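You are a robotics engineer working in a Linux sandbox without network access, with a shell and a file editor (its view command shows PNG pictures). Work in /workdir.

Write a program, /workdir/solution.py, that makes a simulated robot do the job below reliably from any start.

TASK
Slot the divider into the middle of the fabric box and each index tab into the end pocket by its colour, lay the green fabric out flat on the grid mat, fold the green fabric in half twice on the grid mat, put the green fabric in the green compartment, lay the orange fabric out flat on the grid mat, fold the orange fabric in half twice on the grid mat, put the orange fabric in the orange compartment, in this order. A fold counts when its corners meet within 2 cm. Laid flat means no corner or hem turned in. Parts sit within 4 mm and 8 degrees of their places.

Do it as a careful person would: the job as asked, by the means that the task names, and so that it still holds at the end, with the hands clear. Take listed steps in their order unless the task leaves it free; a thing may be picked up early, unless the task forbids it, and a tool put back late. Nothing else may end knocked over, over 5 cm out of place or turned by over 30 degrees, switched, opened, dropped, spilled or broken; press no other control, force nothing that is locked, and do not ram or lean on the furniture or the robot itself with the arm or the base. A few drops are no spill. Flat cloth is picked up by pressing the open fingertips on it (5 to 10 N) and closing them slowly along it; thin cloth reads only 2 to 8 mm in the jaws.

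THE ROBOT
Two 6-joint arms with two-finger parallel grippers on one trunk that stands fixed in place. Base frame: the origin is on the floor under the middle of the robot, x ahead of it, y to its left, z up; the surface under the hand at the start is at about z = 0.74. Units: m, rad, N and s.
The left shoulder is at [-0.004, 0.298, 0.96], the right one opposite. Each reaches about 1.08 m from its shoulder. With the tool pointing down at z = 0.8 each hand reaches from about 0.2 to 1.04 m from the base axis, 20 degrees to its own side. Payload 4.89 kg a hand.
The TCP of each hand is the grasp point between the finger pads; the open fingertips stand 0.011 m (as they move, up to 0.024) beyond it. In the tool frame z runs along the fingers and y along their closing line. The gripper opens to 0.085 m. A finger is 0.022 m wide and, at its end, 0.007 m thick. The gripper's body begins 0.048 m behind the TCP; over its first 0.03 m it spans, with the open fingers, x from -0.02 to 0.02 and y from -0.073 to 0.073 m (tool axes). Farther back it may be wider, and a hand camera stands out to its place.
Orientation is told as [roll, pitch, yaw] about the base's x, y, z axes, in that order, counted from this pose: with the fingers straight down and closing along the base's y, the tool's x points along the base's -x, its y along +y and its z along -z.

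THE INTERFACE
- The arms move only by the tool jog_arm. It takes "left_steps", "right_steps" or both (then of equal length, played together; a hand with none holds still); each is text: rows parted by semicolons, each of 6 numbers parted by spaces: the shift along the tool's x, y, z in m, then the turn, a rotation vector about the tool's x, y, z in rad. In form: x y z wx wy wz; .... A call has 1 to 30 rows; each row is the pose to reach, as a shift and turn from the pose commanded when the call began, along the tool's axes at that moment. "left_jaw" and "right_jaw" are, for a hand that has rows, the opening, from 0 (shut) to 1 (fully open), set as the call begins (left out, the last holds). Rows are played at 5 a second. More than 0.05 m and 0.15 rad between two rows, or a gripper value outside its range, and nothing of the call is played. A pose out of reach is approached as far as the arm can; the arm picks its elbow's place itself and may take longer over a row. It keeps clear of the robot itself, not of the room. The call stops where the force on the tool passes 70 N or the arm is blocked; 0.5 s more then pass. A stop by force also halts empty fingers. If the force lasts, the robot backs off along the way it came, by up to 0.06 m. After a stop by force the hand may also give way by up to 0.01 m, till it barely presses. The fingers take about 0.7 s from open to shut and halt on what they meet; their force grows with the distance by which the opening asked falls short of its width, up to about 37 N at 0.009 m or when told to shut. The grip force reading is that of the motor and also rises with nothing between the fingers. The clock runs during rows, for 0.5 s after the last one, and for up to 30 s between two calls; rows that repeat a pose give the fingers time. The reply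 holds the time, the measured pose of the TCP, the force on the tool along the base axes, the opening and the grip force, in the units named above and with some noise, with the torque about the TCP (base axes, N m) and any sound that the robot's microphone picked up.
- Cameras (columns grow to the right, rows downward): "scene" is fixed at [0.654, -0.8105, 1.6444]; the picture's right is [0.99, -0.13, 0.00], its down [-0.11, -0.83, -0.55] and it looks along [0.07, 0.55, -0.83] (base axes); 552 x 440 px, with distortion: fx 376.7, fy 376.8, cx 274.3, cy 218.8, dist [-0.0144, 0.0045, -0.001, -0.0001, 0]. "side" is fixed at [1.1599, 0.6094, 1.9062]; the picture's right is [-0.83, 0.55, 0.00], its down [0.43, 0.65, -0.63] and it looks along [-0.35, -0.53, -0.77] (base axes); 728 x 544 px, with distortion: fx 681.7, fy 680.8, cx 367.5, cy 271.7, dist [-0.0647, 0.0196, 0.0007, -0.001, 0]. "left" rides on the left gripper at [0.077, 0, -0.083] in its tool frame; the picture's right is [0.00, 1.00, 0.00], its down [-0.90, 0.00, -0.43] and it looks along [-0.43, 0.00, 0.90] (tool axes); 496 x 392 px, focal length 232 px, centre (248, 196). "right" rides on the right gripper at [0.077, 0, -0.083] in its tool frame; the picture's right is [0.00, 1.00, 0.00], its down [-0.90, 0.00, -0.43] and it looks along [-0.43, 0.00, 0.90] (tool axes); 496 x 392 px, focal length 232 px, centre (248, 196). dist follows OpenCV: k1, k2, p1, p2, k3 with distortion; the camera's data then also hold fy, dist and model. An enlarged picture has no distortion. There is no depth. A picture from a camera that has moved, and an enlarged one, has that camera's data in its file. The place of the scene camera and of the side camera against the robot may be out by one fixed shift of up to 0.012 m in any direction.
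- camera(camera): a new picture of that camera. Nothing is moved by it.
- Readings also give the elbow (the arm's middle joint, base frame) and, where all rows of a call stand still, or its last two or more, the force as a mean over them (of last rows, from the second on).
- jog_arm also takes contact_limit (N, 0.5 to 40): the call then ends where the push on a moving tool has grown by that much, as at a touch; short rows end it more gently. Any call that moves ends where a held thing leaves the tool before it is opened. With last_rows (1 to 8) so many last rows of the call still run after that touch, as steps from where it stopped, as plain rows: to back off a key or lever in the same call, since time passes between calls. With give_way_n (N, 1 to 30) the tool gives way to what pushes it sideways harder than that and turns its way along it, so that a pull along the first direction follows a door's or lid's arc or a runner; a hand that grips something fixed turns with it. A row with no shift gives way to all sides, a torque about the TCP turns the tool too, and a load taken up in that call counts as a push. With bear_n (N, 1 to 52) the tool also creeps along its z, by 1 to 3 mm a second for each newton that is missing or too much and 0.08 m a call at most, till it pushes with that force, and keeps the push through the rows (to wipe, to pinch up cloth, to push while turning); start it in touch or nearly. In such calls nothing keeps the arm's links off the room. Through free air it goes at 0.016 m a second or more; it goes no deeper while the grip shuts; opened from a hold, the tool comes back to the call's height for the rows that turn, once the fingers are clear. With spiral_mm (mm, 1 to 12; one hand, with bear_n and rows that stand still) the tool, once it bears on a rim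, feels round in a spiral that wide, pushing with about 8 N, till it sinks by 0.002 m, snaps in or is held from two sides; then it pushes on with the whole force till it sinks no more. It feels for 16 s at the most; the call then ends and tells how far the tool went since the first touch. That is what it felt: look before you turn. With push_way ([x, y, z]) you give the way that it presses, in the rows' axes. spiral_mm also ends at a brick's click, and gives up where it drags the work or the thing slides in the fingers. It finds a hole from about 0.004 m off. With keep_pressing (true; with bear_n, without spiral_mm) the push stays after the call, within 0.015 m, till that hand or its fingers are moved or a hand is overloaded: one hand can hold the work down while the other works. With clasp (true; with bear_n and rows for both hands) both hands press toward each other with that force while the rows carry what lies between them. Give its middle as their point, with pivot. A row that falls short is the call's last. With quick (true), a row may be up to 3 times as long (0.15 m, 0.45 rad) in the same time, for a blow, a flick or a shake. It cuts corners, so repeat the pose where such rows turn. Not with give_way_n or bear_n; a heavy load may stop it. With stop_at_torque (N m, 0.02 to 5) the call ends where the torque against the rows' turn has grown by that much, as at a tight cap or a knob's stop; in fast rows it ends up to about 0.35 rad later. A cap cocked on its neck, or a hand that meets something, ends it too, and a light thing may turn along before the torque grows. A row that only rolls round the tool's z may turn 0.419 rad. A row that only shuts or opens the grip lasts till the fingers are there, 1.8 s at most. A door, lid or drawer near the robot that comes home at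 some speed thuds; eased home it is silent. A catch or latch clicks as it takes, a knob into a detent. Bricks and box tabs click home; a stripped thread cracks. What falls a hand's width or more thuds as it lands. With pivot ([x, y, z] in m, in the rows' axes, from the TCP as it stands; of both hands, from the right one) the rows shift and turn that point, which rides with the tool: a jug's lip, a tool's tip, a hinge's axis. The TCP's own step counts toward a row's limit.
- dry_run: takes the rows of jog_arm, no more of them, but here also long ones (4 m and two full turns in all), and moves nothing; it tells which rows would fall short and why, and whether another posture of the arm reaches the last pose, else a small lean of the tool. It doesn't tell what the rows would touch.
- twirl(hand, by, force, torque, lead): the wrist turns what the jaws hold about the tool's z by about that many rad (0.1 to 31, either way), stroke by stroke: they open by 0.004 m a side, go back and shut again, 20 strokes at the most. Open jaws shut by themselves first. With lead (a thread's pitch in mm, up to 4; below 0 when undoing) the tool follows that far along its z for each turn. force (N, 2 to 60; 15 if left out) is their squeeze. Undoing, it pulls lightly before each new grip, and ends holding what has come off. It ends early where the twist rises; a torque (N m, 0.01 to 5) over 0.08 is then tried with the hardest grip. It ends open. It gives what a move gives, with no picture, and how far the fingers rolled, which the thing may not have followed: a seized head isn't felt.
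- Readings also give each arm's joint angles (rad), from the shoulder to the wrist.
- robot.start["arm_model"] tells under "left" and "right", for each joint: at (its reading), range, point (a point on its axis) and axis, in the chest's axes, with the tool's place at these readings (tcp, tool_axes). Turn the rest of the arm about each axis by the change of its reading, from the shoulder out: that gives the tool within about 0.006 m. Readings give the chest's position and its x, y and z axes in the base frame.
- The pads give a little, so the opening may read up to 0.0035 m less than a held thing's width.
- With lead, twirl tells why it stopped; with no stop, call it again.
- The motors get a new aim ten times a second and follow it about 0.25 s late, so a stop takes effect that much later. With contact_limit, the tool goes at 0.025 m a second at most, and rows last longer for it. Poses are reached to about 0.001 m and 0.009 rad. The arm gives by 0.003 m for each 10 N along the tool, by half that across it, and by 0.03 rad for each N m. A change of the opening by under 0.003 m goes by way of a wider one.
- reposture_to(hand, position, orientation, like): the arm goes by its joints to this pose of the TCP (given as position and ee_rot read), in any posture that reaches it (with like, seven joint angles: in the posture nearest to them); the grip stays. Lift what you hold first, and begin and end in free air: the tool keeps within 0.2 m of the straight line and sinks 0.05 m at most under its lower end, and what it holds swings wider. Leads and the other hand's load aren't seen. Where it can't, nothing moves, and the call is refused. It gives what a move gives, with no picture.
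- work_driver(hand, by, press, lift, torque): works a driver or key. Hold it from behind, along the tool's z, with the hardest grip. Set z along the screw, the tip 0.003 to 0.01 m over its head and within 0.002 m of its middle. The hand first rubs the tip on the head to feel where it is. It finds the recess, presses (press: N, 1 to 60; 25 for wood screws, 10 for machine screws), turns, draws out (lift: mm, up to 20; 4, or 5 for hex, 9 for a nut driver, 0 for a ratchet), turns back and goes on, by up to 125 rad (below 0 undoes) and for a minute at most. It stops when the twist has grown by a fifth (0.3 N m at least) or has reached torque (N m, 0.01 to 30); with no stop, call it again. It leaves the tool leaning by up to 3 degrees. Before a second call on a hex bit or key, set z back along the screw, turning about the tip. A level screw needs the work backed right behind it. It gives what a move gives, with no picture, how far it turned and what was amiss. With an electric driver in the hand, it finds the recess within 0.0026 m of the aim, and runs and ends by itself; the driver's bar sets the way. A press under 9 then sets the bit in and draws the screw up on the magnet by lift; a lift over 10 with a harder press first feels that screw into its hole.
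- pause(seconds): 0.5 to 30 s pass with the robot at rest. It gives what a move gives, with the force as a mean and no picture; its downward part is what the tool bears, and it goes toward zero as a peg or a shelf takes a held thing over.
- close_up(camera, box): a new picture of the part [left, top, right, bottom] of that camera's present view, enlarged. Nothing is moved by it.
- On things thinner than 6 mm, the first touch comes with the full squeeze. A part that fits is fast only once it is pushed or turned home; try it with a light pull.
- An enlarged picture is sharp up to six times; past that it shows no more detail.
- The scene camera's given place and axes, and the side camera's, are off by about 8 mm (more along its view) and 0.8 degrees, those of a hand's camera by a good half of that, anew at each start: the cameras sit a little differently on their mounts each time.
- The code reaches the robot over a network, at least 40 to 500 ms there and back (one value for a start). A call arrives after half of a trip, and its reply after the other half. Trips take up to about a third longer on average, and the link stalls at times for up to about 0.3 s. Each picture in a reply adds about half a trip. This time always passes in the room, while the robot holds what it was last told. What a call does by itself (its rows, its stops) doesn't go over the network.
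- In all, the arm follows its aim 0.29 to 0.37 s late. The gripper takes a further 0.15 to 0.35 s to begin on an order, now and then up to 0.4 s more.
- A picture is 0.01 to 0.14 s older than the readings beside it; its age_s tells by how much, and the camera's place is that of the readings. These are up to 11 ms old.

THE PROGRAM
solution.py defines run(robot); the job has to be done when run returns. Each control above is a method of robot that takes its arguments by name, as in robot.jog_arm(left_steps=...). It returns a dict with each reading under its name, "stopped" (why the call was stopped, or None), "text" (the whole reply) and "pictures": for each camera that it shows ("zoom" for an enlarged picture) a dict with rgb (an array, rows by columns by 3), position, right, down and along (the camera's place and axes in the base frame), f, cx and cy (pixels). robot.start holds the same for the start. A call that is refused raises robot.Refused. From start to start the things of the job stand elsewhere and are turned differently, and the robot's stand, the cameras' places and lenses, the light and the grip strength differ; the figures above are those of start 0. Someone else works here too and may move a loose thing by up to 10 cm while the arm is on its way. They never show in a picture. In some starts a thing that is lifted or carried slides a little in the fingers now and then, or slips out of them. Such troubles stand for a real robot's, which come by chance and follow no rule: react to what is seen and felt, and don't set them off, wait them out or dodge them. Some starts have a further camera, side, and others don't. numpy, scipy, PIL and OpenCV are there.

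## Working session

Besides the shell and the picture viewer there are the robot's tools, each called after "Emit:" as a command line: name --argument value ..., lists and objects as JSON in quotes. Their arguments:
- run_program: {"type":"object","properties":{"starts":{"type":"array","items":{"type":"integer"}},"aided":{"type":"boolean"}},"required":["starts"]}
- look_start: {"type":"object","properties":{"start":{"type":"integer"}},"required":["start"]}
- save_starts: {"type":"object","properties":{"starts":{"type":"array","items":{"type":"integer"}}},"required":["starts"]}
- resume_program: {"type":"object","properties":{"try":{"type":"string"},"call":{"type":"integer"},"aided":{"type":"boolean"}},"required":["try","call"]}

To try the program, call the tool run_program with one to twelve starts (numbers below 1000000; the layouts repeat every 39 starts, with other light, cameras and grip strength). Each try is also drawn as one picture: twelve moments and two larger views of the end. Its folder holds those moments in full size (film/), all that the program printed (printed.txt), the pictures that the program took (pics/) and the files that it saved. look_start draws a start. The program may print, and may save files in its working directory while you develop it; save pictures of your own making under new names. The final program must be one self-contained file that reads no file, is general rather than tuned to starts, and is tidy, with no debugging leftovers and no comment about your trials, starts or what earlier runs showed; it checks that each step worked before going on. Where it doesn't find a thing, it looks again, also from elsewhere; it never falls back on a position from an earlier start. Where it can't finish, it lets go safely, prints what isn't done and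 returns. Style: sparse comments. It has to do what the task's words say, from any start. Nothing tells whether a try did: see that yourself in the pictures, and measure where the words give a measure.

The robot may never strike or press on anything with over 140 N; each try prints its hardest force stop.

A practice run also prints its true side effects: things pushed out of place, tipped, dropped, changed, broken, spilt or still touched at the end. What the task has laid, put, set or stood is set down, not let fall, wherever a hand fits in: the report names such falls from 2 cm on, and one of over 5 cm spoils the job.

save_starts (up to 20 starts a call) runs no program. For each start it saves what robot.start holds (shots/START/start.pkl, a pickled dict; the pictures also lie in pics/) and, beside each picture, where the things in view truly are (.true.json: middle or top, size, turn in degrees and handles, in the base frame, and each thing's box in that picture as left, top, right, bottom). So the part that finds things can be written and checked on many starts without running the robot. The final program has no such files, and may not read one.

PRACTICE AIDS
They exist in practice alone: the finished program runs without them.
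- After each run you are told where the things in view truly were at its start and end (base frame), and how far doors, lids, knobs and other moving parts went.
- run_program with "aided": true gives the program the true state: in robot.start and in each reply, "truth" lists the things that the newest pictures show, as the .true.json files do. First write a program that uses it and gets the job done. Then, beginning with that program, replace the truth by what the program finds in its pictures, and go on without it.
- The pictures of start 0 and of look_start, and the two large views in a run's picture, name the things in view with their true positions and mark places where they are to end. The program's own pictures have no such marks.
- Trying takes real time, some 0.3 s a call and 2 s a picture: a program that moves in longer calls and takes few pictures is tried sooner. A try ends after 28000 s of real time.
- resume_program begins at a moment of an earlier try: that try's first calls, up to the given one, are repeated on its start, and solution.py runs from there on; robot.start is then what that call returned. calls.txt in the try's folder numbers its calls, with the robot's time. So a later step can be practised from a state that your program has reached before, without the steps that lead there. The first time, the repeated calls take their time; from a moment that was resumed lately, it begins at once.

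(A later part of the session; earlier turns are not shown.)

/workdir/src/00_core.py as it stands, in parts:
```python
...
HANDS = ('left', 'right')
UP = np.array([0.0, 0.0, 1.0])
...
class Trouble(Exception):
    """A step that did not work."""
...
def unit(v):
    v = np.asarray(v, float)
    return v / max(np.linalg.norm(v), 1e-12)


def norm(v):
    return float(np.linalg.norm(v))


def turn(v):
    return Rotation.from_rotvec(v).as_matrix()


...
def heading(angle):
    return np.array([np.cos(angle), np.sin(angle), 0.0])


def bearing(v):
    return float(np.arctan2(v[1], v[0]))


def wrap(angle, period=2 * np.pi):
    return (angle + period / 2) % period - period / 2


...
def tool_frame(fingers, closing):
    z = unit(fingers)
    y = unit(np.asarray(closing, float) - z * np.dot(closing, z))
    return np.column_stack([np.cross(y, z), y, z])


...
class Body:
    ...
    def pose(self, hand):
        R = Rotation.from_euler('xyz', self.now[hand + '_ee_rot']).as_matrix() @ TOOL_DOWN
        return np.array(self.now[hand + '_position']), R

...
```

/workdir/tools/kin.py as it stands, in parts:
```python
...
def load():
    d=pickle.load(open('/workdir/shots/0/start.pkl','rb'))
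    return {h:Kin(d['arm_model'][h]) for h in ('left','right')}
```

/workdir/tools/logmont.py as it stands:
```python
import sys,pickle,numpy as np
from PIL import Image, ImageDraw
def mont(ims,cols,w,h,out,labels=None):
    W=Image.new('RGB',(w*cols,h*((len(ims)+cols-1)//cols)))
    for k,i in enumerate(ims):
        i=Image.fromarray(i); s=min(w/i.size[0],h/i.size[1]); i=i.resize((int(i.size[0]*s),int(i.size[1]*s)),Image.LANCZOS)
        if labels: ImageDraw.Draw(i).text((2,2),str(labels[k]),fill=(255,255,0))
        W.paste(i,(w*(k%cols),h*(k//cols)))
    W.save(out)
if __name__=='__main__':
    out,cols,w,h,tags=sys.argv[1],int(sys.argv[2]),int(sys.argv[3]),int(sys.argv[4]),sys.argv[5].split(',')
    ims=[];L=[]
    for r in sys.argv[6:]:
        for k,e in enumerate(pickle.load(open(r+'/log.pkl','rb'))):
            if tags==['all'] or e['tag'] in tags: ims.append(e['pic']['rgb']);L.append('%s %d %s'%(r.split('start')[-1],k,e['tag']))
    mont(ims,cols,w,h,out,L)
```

View /workdir/view/a.png

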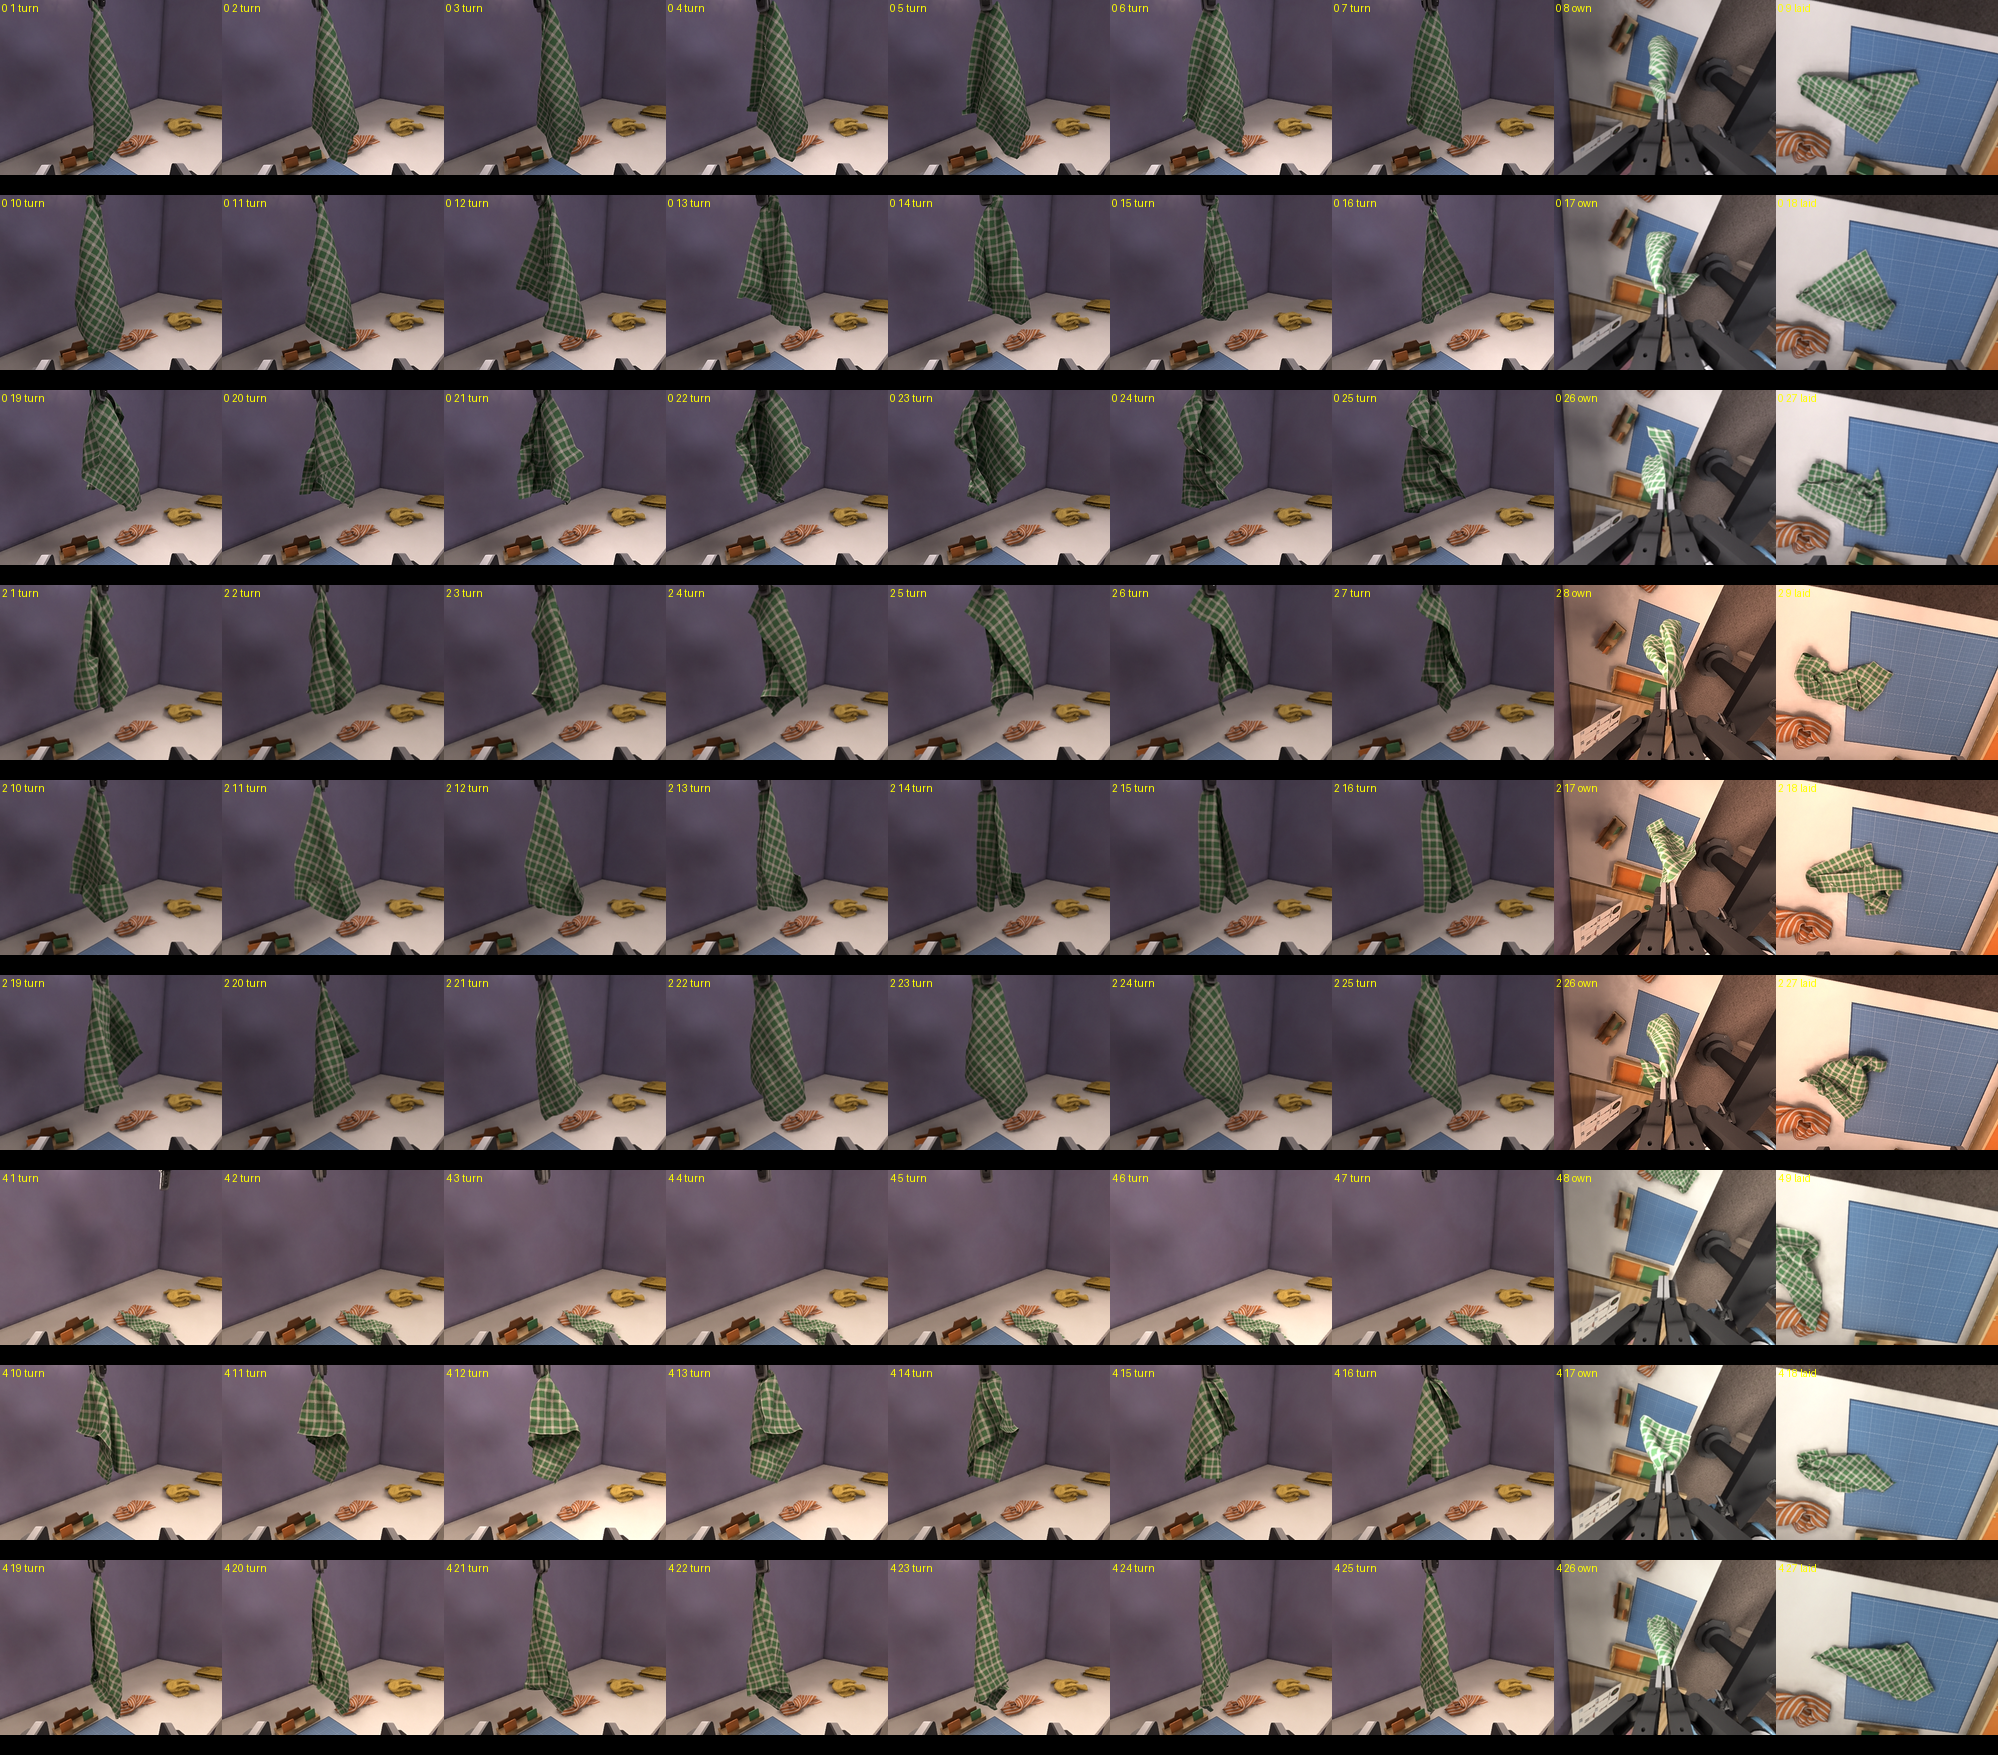

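View /workdir/view/b.png

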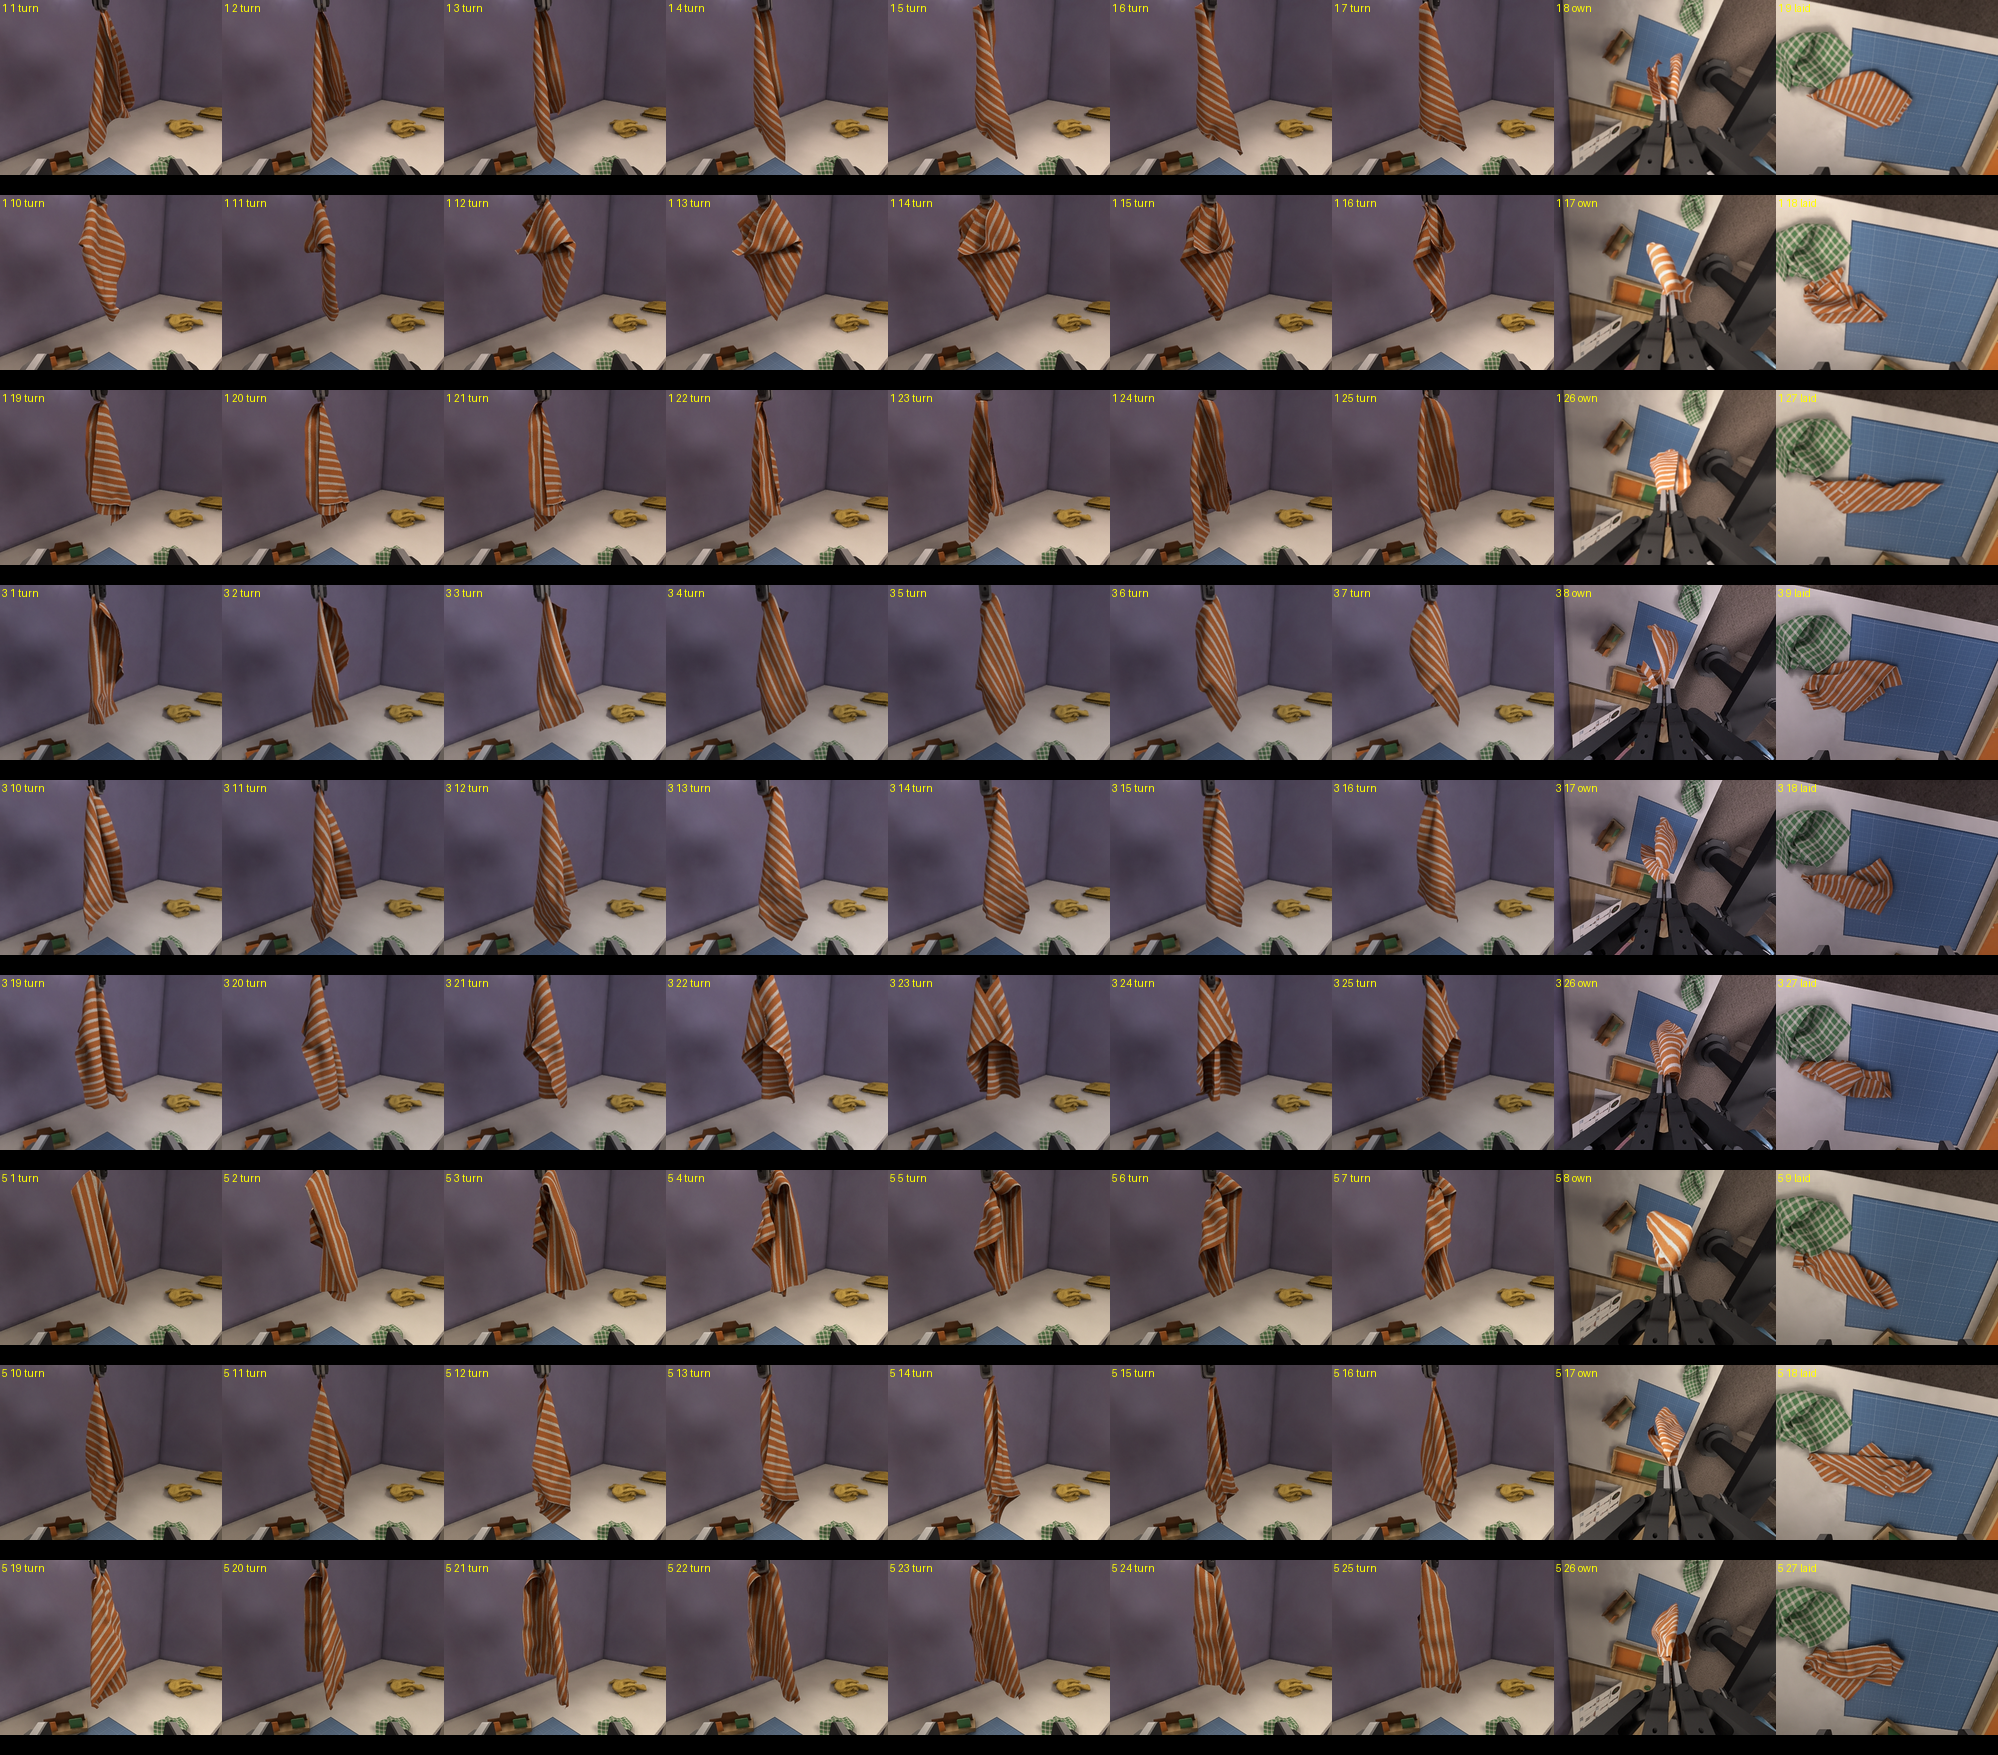

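```bash
cd /workdir; cat > src/10_vision.py <<'EOF'


# ---------------------------------------------------------------- pictures

class View:
    """A picture with its camera's place; R's columns are the picture's right, down and along."""

    def __init__(self, picture, white=None):
        self.rgb = picture['rgb']
        self.p = np.array(picture['position'], float)
        self.R = Rotation.from_matrix(np.column_stack([picture[k] for k in ('right', 'down', 'along')])).as_matrix()
        self.f = np.array([picture['f'], picture.get('fy') or picture['f']], float)
        self.centre = np.array([picture['cx'], picture['cy']], float) - 0.5
        self.dist = np.zeros(5) if picture.get('dist') is None else np.array(picture['dist'], float)
        self.size = np.array(self.rgb.shape[1::-1])
        self.white = np.ones(3) if white is None else white

    def project(self, points):
        d = (np.asarray(points, float) - self.p) @ self.R
        xy = d[..., :2] / np.maximum(d[..., 2:], 1e-3)
        if self.dist.any():
            r2 = np.minimum((xy ** 2).sum(-1, keepdims=True), 1.5)
            xy = xy * (1 + self.dist[0] * r2 + self.dist[1] * r2 ** 2)
        return xy * self.f + self.centre

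    def rays(self, pixels):
        xy = (np.asarray(pixels, float) - self.centre) / self.f
        r2 = (xy ** 2).sum(-1, keepdims=True)
        xy = xy / (1 + self.dist[0] * r2 + self.dist[1] * r2 ** 2)
        d = np.concatenate([xy, np.ones_like(r2)], -1) @ self.R.T
        return d / np.linalg.norm(d, axis=-1, keepdims=True)

    def on_plane(self, pixels, z):
        d = self.rays(pixels)
        return self.p + d * (z - self.p[2]) / np.minimum(d[..., 2:], -1e-3)

    def inside(self, pixels, margin=0):
        return ((pixels >= margin) & (pixels <= self.size - 1 - margin)).all(-1)

    def scale(self, point):
        """Pixels per metre at a point."""
        return self.f[0] / max((point - self.p) @ self.R[:, 2], 0.02)

    def tones(self, blur=0.8):
        """Log ratios red/green and blue/green after white balance, and the brightness."""
        rgb = cv2.GaussianBlur(self.rgb.astype(np.float32), (0, 0), blur) / self.white.astype(np.float32)
        log = np.log(rgb + 4)
        return log[..., 0] - log[..., 1], log[..., 2] - log[..., 1], rgb.mean(-1)


def sample(image, pixels, order=1):
    return ndimage.map_coordinates(image, [pixels[..., 1], pixels[..., 0]], order=order, mode='nearest')


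def disc(radius):
    return cv2.getStructuringElement(cv2.MORPH_ELLIPSE, (2 * max(int(round(radius)), 1) + 1,) * 2)


def morph(mask, operation, radius):
    return cv2.morphologyEx(mask.astype(np.uint8), operation, disc(radius)) > 0


def blobs(mask, least=1):
    """The connected patches of a mask, largest first."""
    n, labels, stats, _ = cv2.connectedComponentsWithStats(mask.astype(np.uint8))
    order = 1 + np.argsort(-stats[1:, cv2.CC_STAT_AREA])
    return [labels == i for i in order[:12] if stats[i, cv2.CC_STAT_AREA] >= least]


def outline(mask):
    contours = cv2.findContours(mask.astype(np.uint8), cv2.RETR_EXTERNAL, cv2.CHAIN_APPROX_NONE)[0]
    return max(contours, key=len)[:, 0].astype(float)


def table_white(view):
    """The camera's colour cast, from the commonest bright and pale tone below the horizon."""
    rgb = cv2.blur(view.rgb, (5, 5))[::3, ::3].reshape(-1, 3).astype(float) + 1
    a, b = np.log(rgb[:, 0] / rgb[:, 1]), np.log(rgb[:, 2] / rgb[:, 1])
    pale = (np.abs(a - 0.07) < 0.25) & (np.abs(b + 0.03) < 0.2) & (rgb.max(1) < 250)
    if pale.sum() < 50:
        return np.ones(3)
    white = np.median(rgb[pale & (rgb[:, 1] >= np.percentile(rgb[pale, 1], 60))], axis=0)
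    return white / white[1]
EOF
cat > tools/lib.py <<'EOF'
import glob,sys,pickle,os
sys.path.insert(0,'/workdir/tools')
from logmont import mont
for f in sorted(glob.glob('/workdir/src/[0-9]*.py')): exec(compile(open(f).read(),f,'exec'))
np.set_printoptions(precision=4,suppress=True,linewidth=200)
def start(s): return pickle.load(open(f'/workdir/shots/{s}/start.pkl','rb'))
def log(r): return pickle.load(open(glob.glob(f'/workdir/runs/{r}')[0]+'/log.pkl','rb'))
EOF
cat > /tmp/t.py <<'EOF'
import sys; sys.path.insert(0,'/workdir/tools')
from lib import *
ims=[]
for s,k in [(0,4),(2,13),(4,22),(1,1),(3,10),(5,21)]:
    e=log(f'005_start{s}')[k]; w=table_white(View(start(s)['pictures']['left'])); print(w)
    v=View(e['pic'],w); a,b,l=v.tones()
    c=lambda x:cv2.applyColorMap(np.clip(128+x*250,0,255).astype(np.uint8),cv2.COLORMAP_JET)[...,::-1]
    ims+=[np.clip(v.rgb/w*1.5,0,255).astype(np.uint8),c(a),c(b)]
mont(ims,6,330,290,'/workdir/view/a.png')
EOF
python3 /tmp/t.py
```

```text
[1.114  1.     0.9649]
[1.12 1.   0.95]
[0.9059 1.     1.0174]
[1.0357 1.     0.9286]
[1.0945 1.     0.9606]
[1.075 1.    0.95 ]
```

View /workdir/view/a.png

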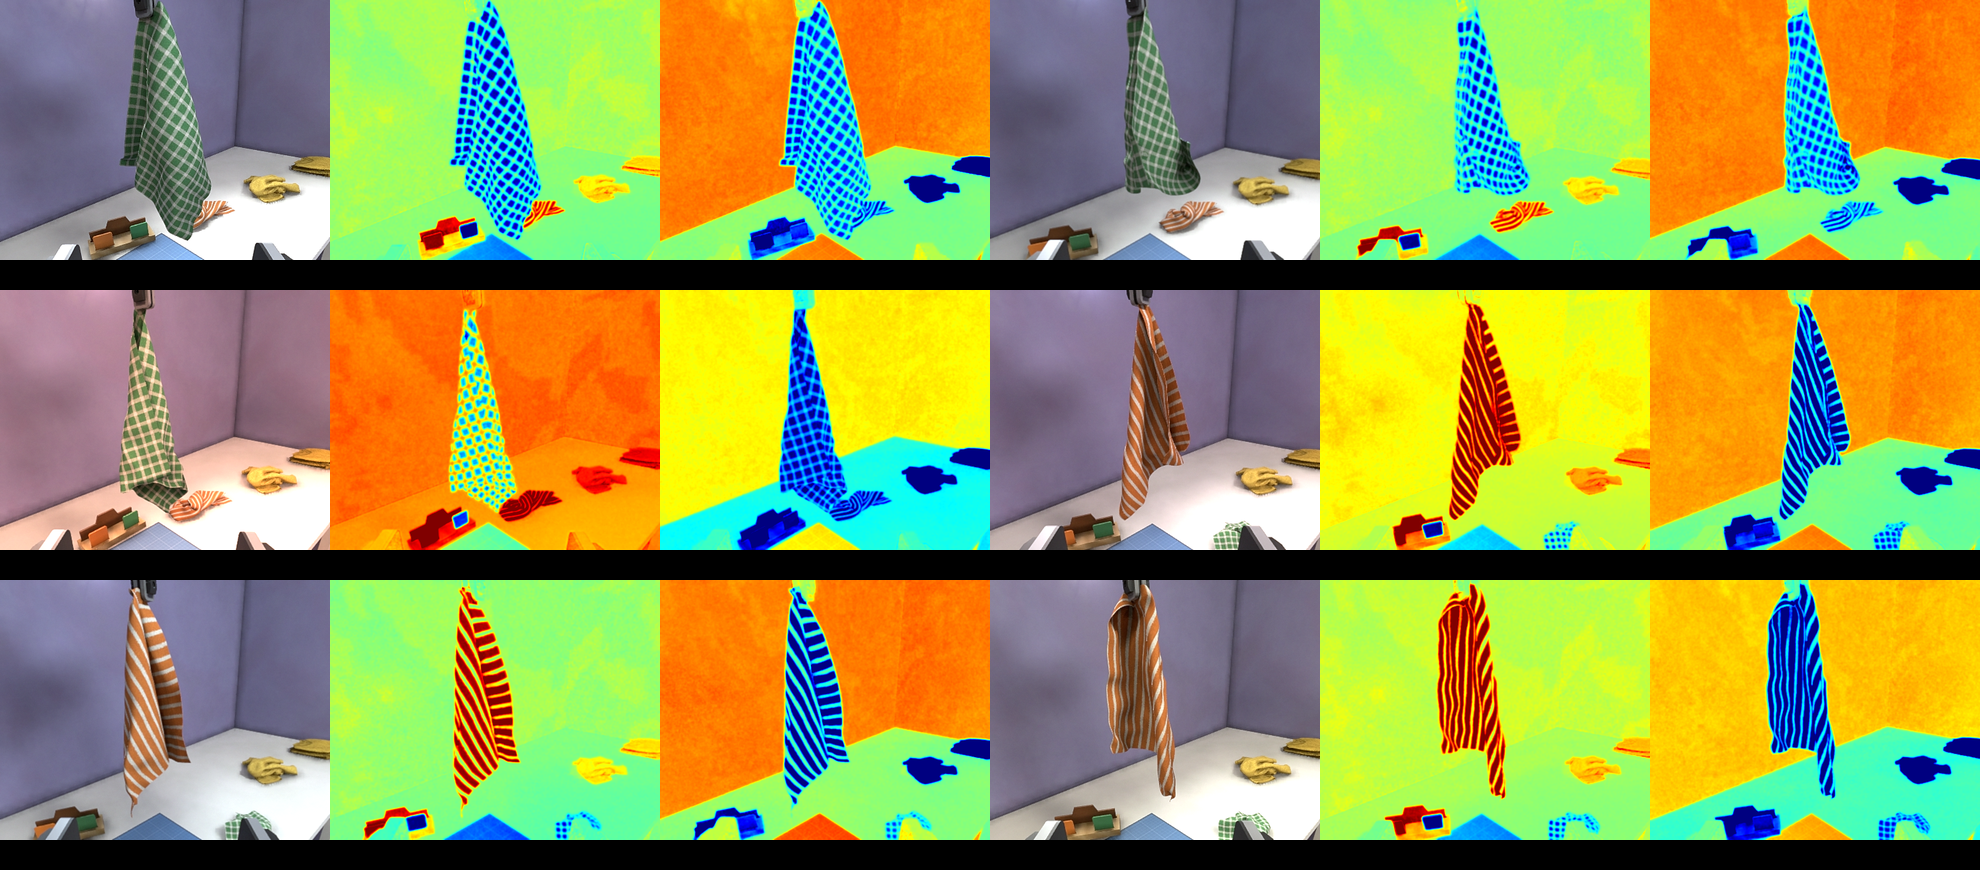

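```bash
cd /workdir; python3 - <<'EOF'
s=open('src/10_vision.py').read()
s=s[:s.index('def table_white')]
s+='''class Chart:
    """A level map of part of the table, with its first axis along the columns."""

    def __init__(self, centre, half, step, angle=0.0):
        self.step, self.axes = step, np.array([heading(angle), heading(angle + np.pi / 2)])
        self.origin = centre - np.asarray(half) @ self.axes
        columns, rows = (int(2 * h / step) + 1 for h in half)
        self.points = self.place(np.stack(np.meshgrid(np.arange(columns), np.arange(rows)), -1))

    def place(self, cells):
        return self.origin + np.asarray(cells, float) * self.step @ self.axes

    def cell(self, points):
        return (points - self.origin) @ self.axes.T / self.step

    def draw(self, view, image):
        """The image as it lies on the map; zero where the view does not reach."""
        pixels = view.project(self.points).astype(np.float32)
        return cv2.remap(image.astype(np.float32), pixels, None, cv2.INTER_LINEAR)


def find_edges(view, image, points, tangents, reach, signs=None):
    """Searches across projected edges for the steepest step; gives pixels, normals and steepness."""
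    pixels = view.project(points)
    along = view.project(points + 1e-4 * tangents) - pixels
    along /= np.maximum(np.linalg.norm(along, axis=1, keepdims=True), 1e-9)
    normals = along[:, ::-1] * [1, -1]
    if signs is not None:
        normals *= np.sign(((view.project(points + 1e-4 * signs) - pixels) * normals).sum(1, keepdims=True) + 1e-12)
    offsets = np.arange(-np.ceil(reach) - 2, np.ceil(reach) + 2.1, 0.5)
    lines = pixels[:, None] + offsets[:, None] * normals[:, None]
    layers = image.reshape(image.shape[:2] + (-1,)).transpose(2, 0, 1)
    profile = np.array([sum(sample(layer, lines + k * along[:, None]) for k in (-2, 0, 2)) / 3 for layer in layers])
    slope = ndimage.gaussian_filter1d(profile, 2.0, axis=2, order=1, mode='nearest') * 2
    slope = np.linalg.norm(slope, axis=0) if signs is None else slope[0]
    best = 3 + (slope * (1 - 0.3 * (offsets / offsets[-1]) ** 2))[:, 3:-3].argmax(1)
    before, peak, after = (slope[np.arange(len(best)), best + k] for k in (-1, 0, 1))
    shift = np.clip(0.5 * (before - after) / np.minimum(before - 2 * peak + after, -1e-9), -1, 1)
    found = pixels + (offsets[best] + 0.5 * shift)[:, None] * normals
    usable = view.inside(lines[:, 0], 2) & view.inside(lines[:, -1], 2) & (np.abs(shift) < 1)
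    return found, normals, np.where(usable, peak, 0.0)


def rectangle(half_u, half_v, spacing):
    """Points round a rectangle, with the directions along and out of its sides."""
    points, tangents, normals = [], [], []
    for out, reach, span in (([1, 0, 0], half_u, half_v), ([0, 1, 0], half_v, half_u)):
        for out in (np.array(out, float), -np.array(out, float)):
            along = np.cross(UP, out)
            for s in np.arange(-span + spacing, span - spacing / 2, spacing):
                points.append(out * reach + along * s)
                tangents.append(along)
                normals.append(out)
    return np.array(points), np.array(tangents), np.array(normals)


class Frame:
    """Where a thing is and how it is turned."""

    def __init__(self, p, R):
        self.p, self.R = np.array(p, float), np.array(R, float)

    @classmethod
    def flat(cls, p, angle):
        return cls(p, turn(angle * UP))

    def place(self, local):
        return self.p + np.asarray(local, float) @ self.R.T

    def local(self, points):
        return (np.asarray(points, float) - self.p) @ self.R

    def nudged(self, change):
        """Shifted and turned along its own axes."""
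        return Frame(self.place(change[:3]), self.R @ turn(change[3:]))

    def holding(self, inner):
        return Frame(self.place(inner.p), self.R @ inner.R)

    def relative(self, other):
        return Frame(self.local(other.p), self.R.T @ other.R)

    def inverse(self):
        return Frame(-self.p @ self.R, self.R.T)


# ---------------------------------------------------------------- cameras and the mat

MAT = np.array([0.32, 0.35])
TABLE_GUESS = 0.74


def mat_blue(view):
    red, blue, bright = view.tones()
    return (blue - red > 0.25) & (blue > 0.08) & (bright > 35)


def spot_mat(views):
    """The grid mat's rough place, from the view that shows most of it."""
    chart = Chart(np.array([0.8, 0.0, TABLE_GUESS]), (0.55, 1.0), 0.004)
    best = (0.6, None)
    for view in views:
        for blob in blobs(morph(chart.draw(view, mat_blue(view)) > 0.5, cv2.MORPH_OPEN, 2), 2000):
            corners = chart.place(cv2.boxPoints(cv2.minAreaRect(outline(blob).astype(np.float32))))
            sides = sorted([corners[1] - corners[0], corners[2] - corners[1]], key=norm)
            misfit = np.abs([norm(s) for s in sides] / MAT - 1).max()
            score = min(blob.sum() * chart.step ** 2 / MAT.prod(), 1) - 5 * misfit
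            if score > best[0]:
                best = (score, Frame.flat(corners.mean(0), wrap(bearing(sides[0]), np.pi)))
    return best[1]


def table_white(view, mat):
    """A camera's colour cast, from the bare table just outside the mat."""
    pixels = view.project(mat.place(rectangle(*(MAT / 2 + 0.015), 0.005)[0]))
    pixels = pixels[view.inside(pixels, 2)].astype(int)
    rgb = cv2.blur(view.rgb, (3, 3))[pixels[:, 1], pixels[:, 0]] + 1.0
    tone = np.log(rgb / rgb[:, 1:2])
    pale = (np.abs(tone - [0.07, 0, -0.03]).max(1) < 0.25) & (rgb[:, 1] > 60) & (rgb.max(1) < 252)
    return np.exp(np.median(tone[pale], axis=0)) if pale.sum() > 10 else None


def calibrate(shots, mat):
    """Fits the mat's place and each hand camera's seat to the mat's edges in several views."""
    points, tangents, normals = rectangle(*(MAT / 2), 0.008)
    hands = sorted({hand for hand, _ in shots})
    given = [Frame(view.p, view.R) for _, view in shots]
    spread = np.r_[[0.05, 0.05, 0.002], 0.2, np.tile([0.006] * 3 + [0.012] * 3, len(hands))]

    def seat(x):
        seats = {hand: x[4 + 6 * i:10 + 6 * i] for i, hand in enumerate(hands)}
        for (hand, view), frame in zip(shots, given):
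            moved = frame.nudged(seats[hand])
            view.p, view.R = moved.p, moved.R
        return mat.nudged(np.r_[x[:3], 0, 0, x[3]]), seats

    def misses(x):
        placed = seat(x)[0].place(points)
        return [((view.project(placed[keep]) - found) * across).sum(1) for (_, view), (keep, found, across) in zip(shots, edges)]

    x = np.zeros(len(spread))
    tones = [(view.tones(), np.sqrt(view.rgb[..., 0].astype(np.float32))) for _, view in shots]
    for reach in (24, 12, 6, 3, 2):
        now, edges = seat(x)[0], []
        for (_, view), ((red, blue, bright), image) in zip(shots, tones):
            found, across, steep = find_edges(view, image, now.place(points), tangents @ now.R.T, reach, normals @ now.R.T)
            inner, outer = found - 6 * across, found + 5 * across
            keep = (steep > 0.1) & (sample(blue - red, inner) > 0.2) & (np.abs(sample(blue - red, outer)) < 0.15)
            edges.append((keep, found[keep], across[keep]))
        x = least_squares(lambda x: np.r_[np.concatenate(misses(x)), 0.7 * x / spread], x, x_scale=spread,
                          loss='soft_l1', f_scale=reach / 5, max_nfev=12).x
    fits = {hand: np.concatenate([m for m, (h, _) in zip(misses(x), shots) if h == hand]) for hand in hands}
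    if any(len(m) < 150 or np.median(np.abs(m)) > 0.8 for m in fits.values()):
        raise Trouble('the hand cameras do not agree on the mat')
    return seat(x)


class Eyes:
    """Takes pictures and corrects them for colour cast and for the hand cameras' seats."""

    def __init__(self, body):
        self.body = body
        self.first = {name: View(picture) for name, picture in body.now['pictures'].items()}
        self.fixed = [name for name in self.first if name not in HANDS]
        self.white = {}
        self.seats = {hand: np.zeros(6) for hand in HANDS}
        self.mounts = {hand: Frame(*body.pose(hand)).relative(self.first[hand]) for hand in HANDS}

    def expected(self, camera, pose=None):
        """The view as the camera would give it, for aiming."""
        view = View.__new__(View)
        view.__dict__.update(self.first[camera].__dict__)
        if camera in HANDS:
            frame = Frame(*(pose or self.body.pose(camera))).holding(self.mounts[camera]).nudged(self.seats[camera])
            view.p, view.R = frame.p, frame.R
        return view

    def look(self, camera, points=None, margin=0.02):
        """A new picture, enlarged to what lies round the given points."""
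        view = self.expected(camera)
        box = None
        if points is not None:
            pixels, pad = view.project(points), margin * view.scale(np.mean(points, axis=0))
            low, high = pixels.min(0) - pad, pixels.max(0) + pad
            size = np.minimum(np.maximum(high - low, view.size / 6), view.size)
            corner = np.clip((low + high - size) / 2, 0, view.size - size)
            box = [int(v) for v in np.r_[corner, corner + size]] if (size < 0.9 * view.size).all() else None
        robot = self.body.robot
        reply = robot.camera(camera=camera) if box is None else robot.close_up(camera=camera, box=box)
        view = View(next(iter(reply['pictures'].values())), self.white.get(camera))
        if camera in HANDS:
            view.tool = Frame(view.p, view.R).holding(self.mounts[camera].inverse())
            frame = Frame(view.p, view.R).nudged(self.seats[camera])
            view.p, view.R = frame.p, frame.R
        return view

    def aimed(self, hand, target, direction, distance, closing):
        """The tool's pose at which its camera sees a target from a distance, clear of the fingers."""
        R = tool_frame(direction, closing) @ turn([0.0, 0.2, 0.0])
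        return target - unit(direction) * distance - R @ self.mounts[hand].p, R
'''
open('src/10_vision.py','w').write(s)
EOF
cat > /tmp/t.py <<'EOF'
import sys; sys.path.insert(0,'/workdir/tools')
from lib import *
import time
for s in range(39):
    P=start(s)['pictures']; t=time.time()
    m=spot_mat([View(P[c]) for c in ('scene','left','right')]); m2=spot_mat([View(P[c]) for c in P])
    print(s,None if m is None else (((m.p-[.725,-.226,.74])*1000).round()[:2],round(np.degrees(bearing(m.R[:,0])))),(((m2.p-[.725,-.226,.74])*1000).round()[:2]),[None if (w:=table_white(View(P[c]),m2)) is None else w.round(2)[[0,2]].tolist() for c in P],round(time.time()-t,1))
EOF
python3 /tmp/t.py
```

```text
0 (array([10., 10.]), -9) [10. 10.] [[1.07, 0.97], [1.06, 0.99], [1.1, 0.96], [1.0, 1.03]] 0.3
1 (array([-2., 14.]), -9) [-2. 14.] [[1.04, 0.95], [1.09, 0.91], [1.11, 0.92], [1.1, 0.91]] 0.2
2 (array([ 1., -3.]), -9) [ 6. 14.] [[1.09, 0.93], [1.27, 0.86], [1.11, 0.95], [1.09, 0.93]] 0.2
3 (array([ 6., 16.]), -9) [ 6. 16.] [[1.06, 0.98], [1.09, 1.04], [1.07, 0.97], [1.11, 0.93]] 0.2
4 (array([ 18., -26.]), -9) [ -8. -10.] [[1.13, 0.9], [1.06, 0.93], [1.14, 0.9], [1.11, 0.92]] 0.2
5 (array([-2.,  1.]), -9) [-2.  1.] [[1.06, 0.93], [1.08, 0.92], [1.09, 0.89], [1.08, 0.93]] 0.2
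6 (array([4., 7.]), -9) [  6. -10.] [[1.06, 0.93], [1.05, 0.95], [1.02, 0.97], [1.07, 0.93]] 0.2
7 (array([ -3., -13.]), -9) [ -3. -13.] [[1.08, 0.94], [1.05, 0.96], [1.08, 0.96], [1.14, 0.92]] 0.2
8 (array([-9.,  3.]), -9) [-8. -7.] [[1.09, 0.97], [1.03, 1.01], [1.03, 1.01], [0.99, 1.01]] 0.2
9 (array([ -1., -14.]), -9) [0. 3.] [[1.04, 0.99], [1.07, 0.96], [1.02, 0.98], [1.02, 1.0]] 0.2
10 (array([-7.,  4.]), -8) [  7. -10.] [[1.11, 0.88], [1.07, 0.92], None, [1.12, 0.88]] 0.2
11 (array([-4.,  2.]), -9) [-7. 13.] [[1.09, 0.96], [1.08, 0.98], [1.09, 0.96], [1.07, 0.98]] 0.2
12 (array([-6.,  7.]), -9) [-3.  7.] [[1.1, 0.92], [1.1, 0.91], [1.09, 0.93], [1.11, 0.91]] 0.2
13 (array([-0.,  6.]), -8) [-0.  6.] [[1.05, 0.93], [1.06, 0.92], [1.05, 0.94], [1.06, 0.93]] 0.2
14 (array([2., 4.]), -9) [8. 6.] [[1.02, 0.99], [1.05, 0.97], [1.04, 0.97], [1.06, 0.98]] 0.2
15 (array([-1., -1.]), -9) [ 0. -8.] [[1.1, 0.89], [1.17, 0.86], [1.1, 0.89], [1.14, 0.86]] 0.2
16 (array([ 3., -3.]), -8) [ 3. -3.] [[1.02, 0.99], [1.04, 0.98], [1.07, 0.97], [1.05, 0.97]] 0.2
17 (array([10.,  6.]), -9) [10.  6.] [[1.05, 0.97], [1.08, 0.94], [1.09, 0.93], [1.06, 0.95]] 0.2
18 (array([6., 0.]), -9) [6. 9.] [[1.08, 0.93], [1.06, 0.95], [1.05, 0.94], [1.09, 0.98]] 0.3
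19 (array([-2.,  0.]), -9) [-2.  0.] [[1.08, 0.92], [1.08, 0.95], [1.1, 0.94], [1.05, 0.96]] 0.2
20 (array([ 4., -1.]), -9) [0. 5.] [[1.08, 0.91], [1.03, 0.91], [1.12, 0.9], [1.09, 0.91]] 0.2
21 (array([-0., -8.]), -9) [-0. -8.] [[1.05, 0.92], [1.09, 0.92], [1.06, 0.93], [1.13, 0.89]] 0.2
22 (array([ 6., -7.]), -9) [ 6. -7.] [[1.13, 0.9], [1.12, 0.9], [1.12, 0.9], [1.14, 0.91]] 0.2
23 (array([13., 15.]), -9) [13. 15.] [[1.08, 0.91], [1.07, 0.91], [1.06, 0.93], [1.07, 0.96]] 0.2
24 (array([ -1., -37.]), -9) [ -1. -37.] [[1.09, 0.91], [1.09, 0.91], [1.09, 0.91], [1.13, 0.91]] 0.2
25 (array([2., 2.]), -9) [-3.  7.] [[1.09, 0.93], [1.05, 0.95], [1.11, 0.9], [1.07, 0.95]] 0.2
26 (array([-2.,  7.]), -10) [-11. -16.] [[1.05, 0.98], [1.05, 0.96], [1.06, 0.97], [1.03, 0.98]] 0.2
27 (array([-8.,  1.]), -9) [-8.  1.] [[1.06, 0.99], [1.08, 1.0], [1.09, 0.95], [1.07, 0.99]] 0.2
28 (array([-3.,  7.]), -9) [-3.  7.] [[1.06, 0.95], [1.09, 0.94], [1.07, 0.96], [1.11, 0.91]] 0.2
29 (array([-1.,  8.]), -9) [-1.  0.] [[0.99, 0.95], [1.08, 0.96], [1.08, 0.95], [1.09, 0.93]] 0.2
30 (array([-8., 17.]), -9) [-10.  -1.] [[1.07, 0.94], [1.09, 0.94], [1.06, 0.94], [1.06, 0.98]] 0.2
31 (array([-10.,  12.]), -9) [-10.  12.] [[1.02, 0.98], [1.03, 0.98], [1.12, 0.93], [1.03, 0.97]] 0.2
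32 (array([2., 1.]), -9) [2. 1.] [[1.05, 0.94], [1.04, 0.96], [1.11, 0.91], [1.06, 0.93]] 0.2
33 (array([-20., -12.]), -9) [-20. -12.] [[1.12, 0.89], [1.11, 0.92], [1.08, 0.99], [1.09, 0.92]] 0.2
34 (array([-17.,   9.]), -9) [-3. -2.] [[1.06, 0.95], [1.13, 0.92], [1.08, 0.95], [1.07, 0.95]] 0.2
35 (array([17., 31.]), -9) [17. 31.] [[1.08, 0.92], [1.06, 0.92], [1.08, 0.94], [1.08, 0.93]] 0.2
36 (array([ 5., -7.]), -9) [ 5. -7.] [[1.07, 0.97], [1.04, 1.0], [1.04, 1.01], [1.09, 0.98]] 0.2
37 (array([2., 3.]), -9) [3. 4.] [[0.97, 1.0], [1.07, 0.91], [1.07, 0.95], [1.09, 0.92]] 0.2
38 (array([ 8., -1.]), -9) [ 8. -1.] [[1.07, 0.94], [1.06, 0.94], [1.06, 0.96], [1.04, 0.95]] 0.2
```

```bash
cd /workdir; cat > /tmp/t.py <<'EOF'
import sys; sys.path.insert(0,'/workdir/tools')
from lib import *
M=Frame.flat([.725,-.226,.74],np.radians(-9))
ims=[]
def scatter(v):
    a,b,l=v.tones(); img=np.full((400,400,3),255,np.uint8)
    for t in np.arange(-1,1.01,0.25): 
        cv2.line(img,(int(200+t*200),0),(int(200+t*200),400),(200,200,200) if t else (0,0,0)); cv2.line(img,(0,int(120-t*200)),(400,int(120-t*200)),(200,200,200) if t else (0,0,0))
    x=np.clip(200+a*200,0,399).astype(int); y=np.clip(120-b*200,0,399).astype(int); ok=l>25
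    img[y[ok],x[ok]]=v.rgb[ok]
    return img
for r,k,cam in [('003_start0',1,'right'),('003_start0',8,'right'),('003_start0',9,'right'),('003_start0',2,'left'),('005_start2',18,'right'),('005_start3',9,'right')]:
    s=int(r.split('start')[1]); w=table_white(View(start(s)['pictures'][cam]),M)
    v=View(log(r)[k]['pic'],w); ims+=[v.rgb,scatter(v)]
mont(ims,4,450,400,'/workdir/view/a.png')
EOF
python3 /tmp/t.py
```

```text
(no output)
```

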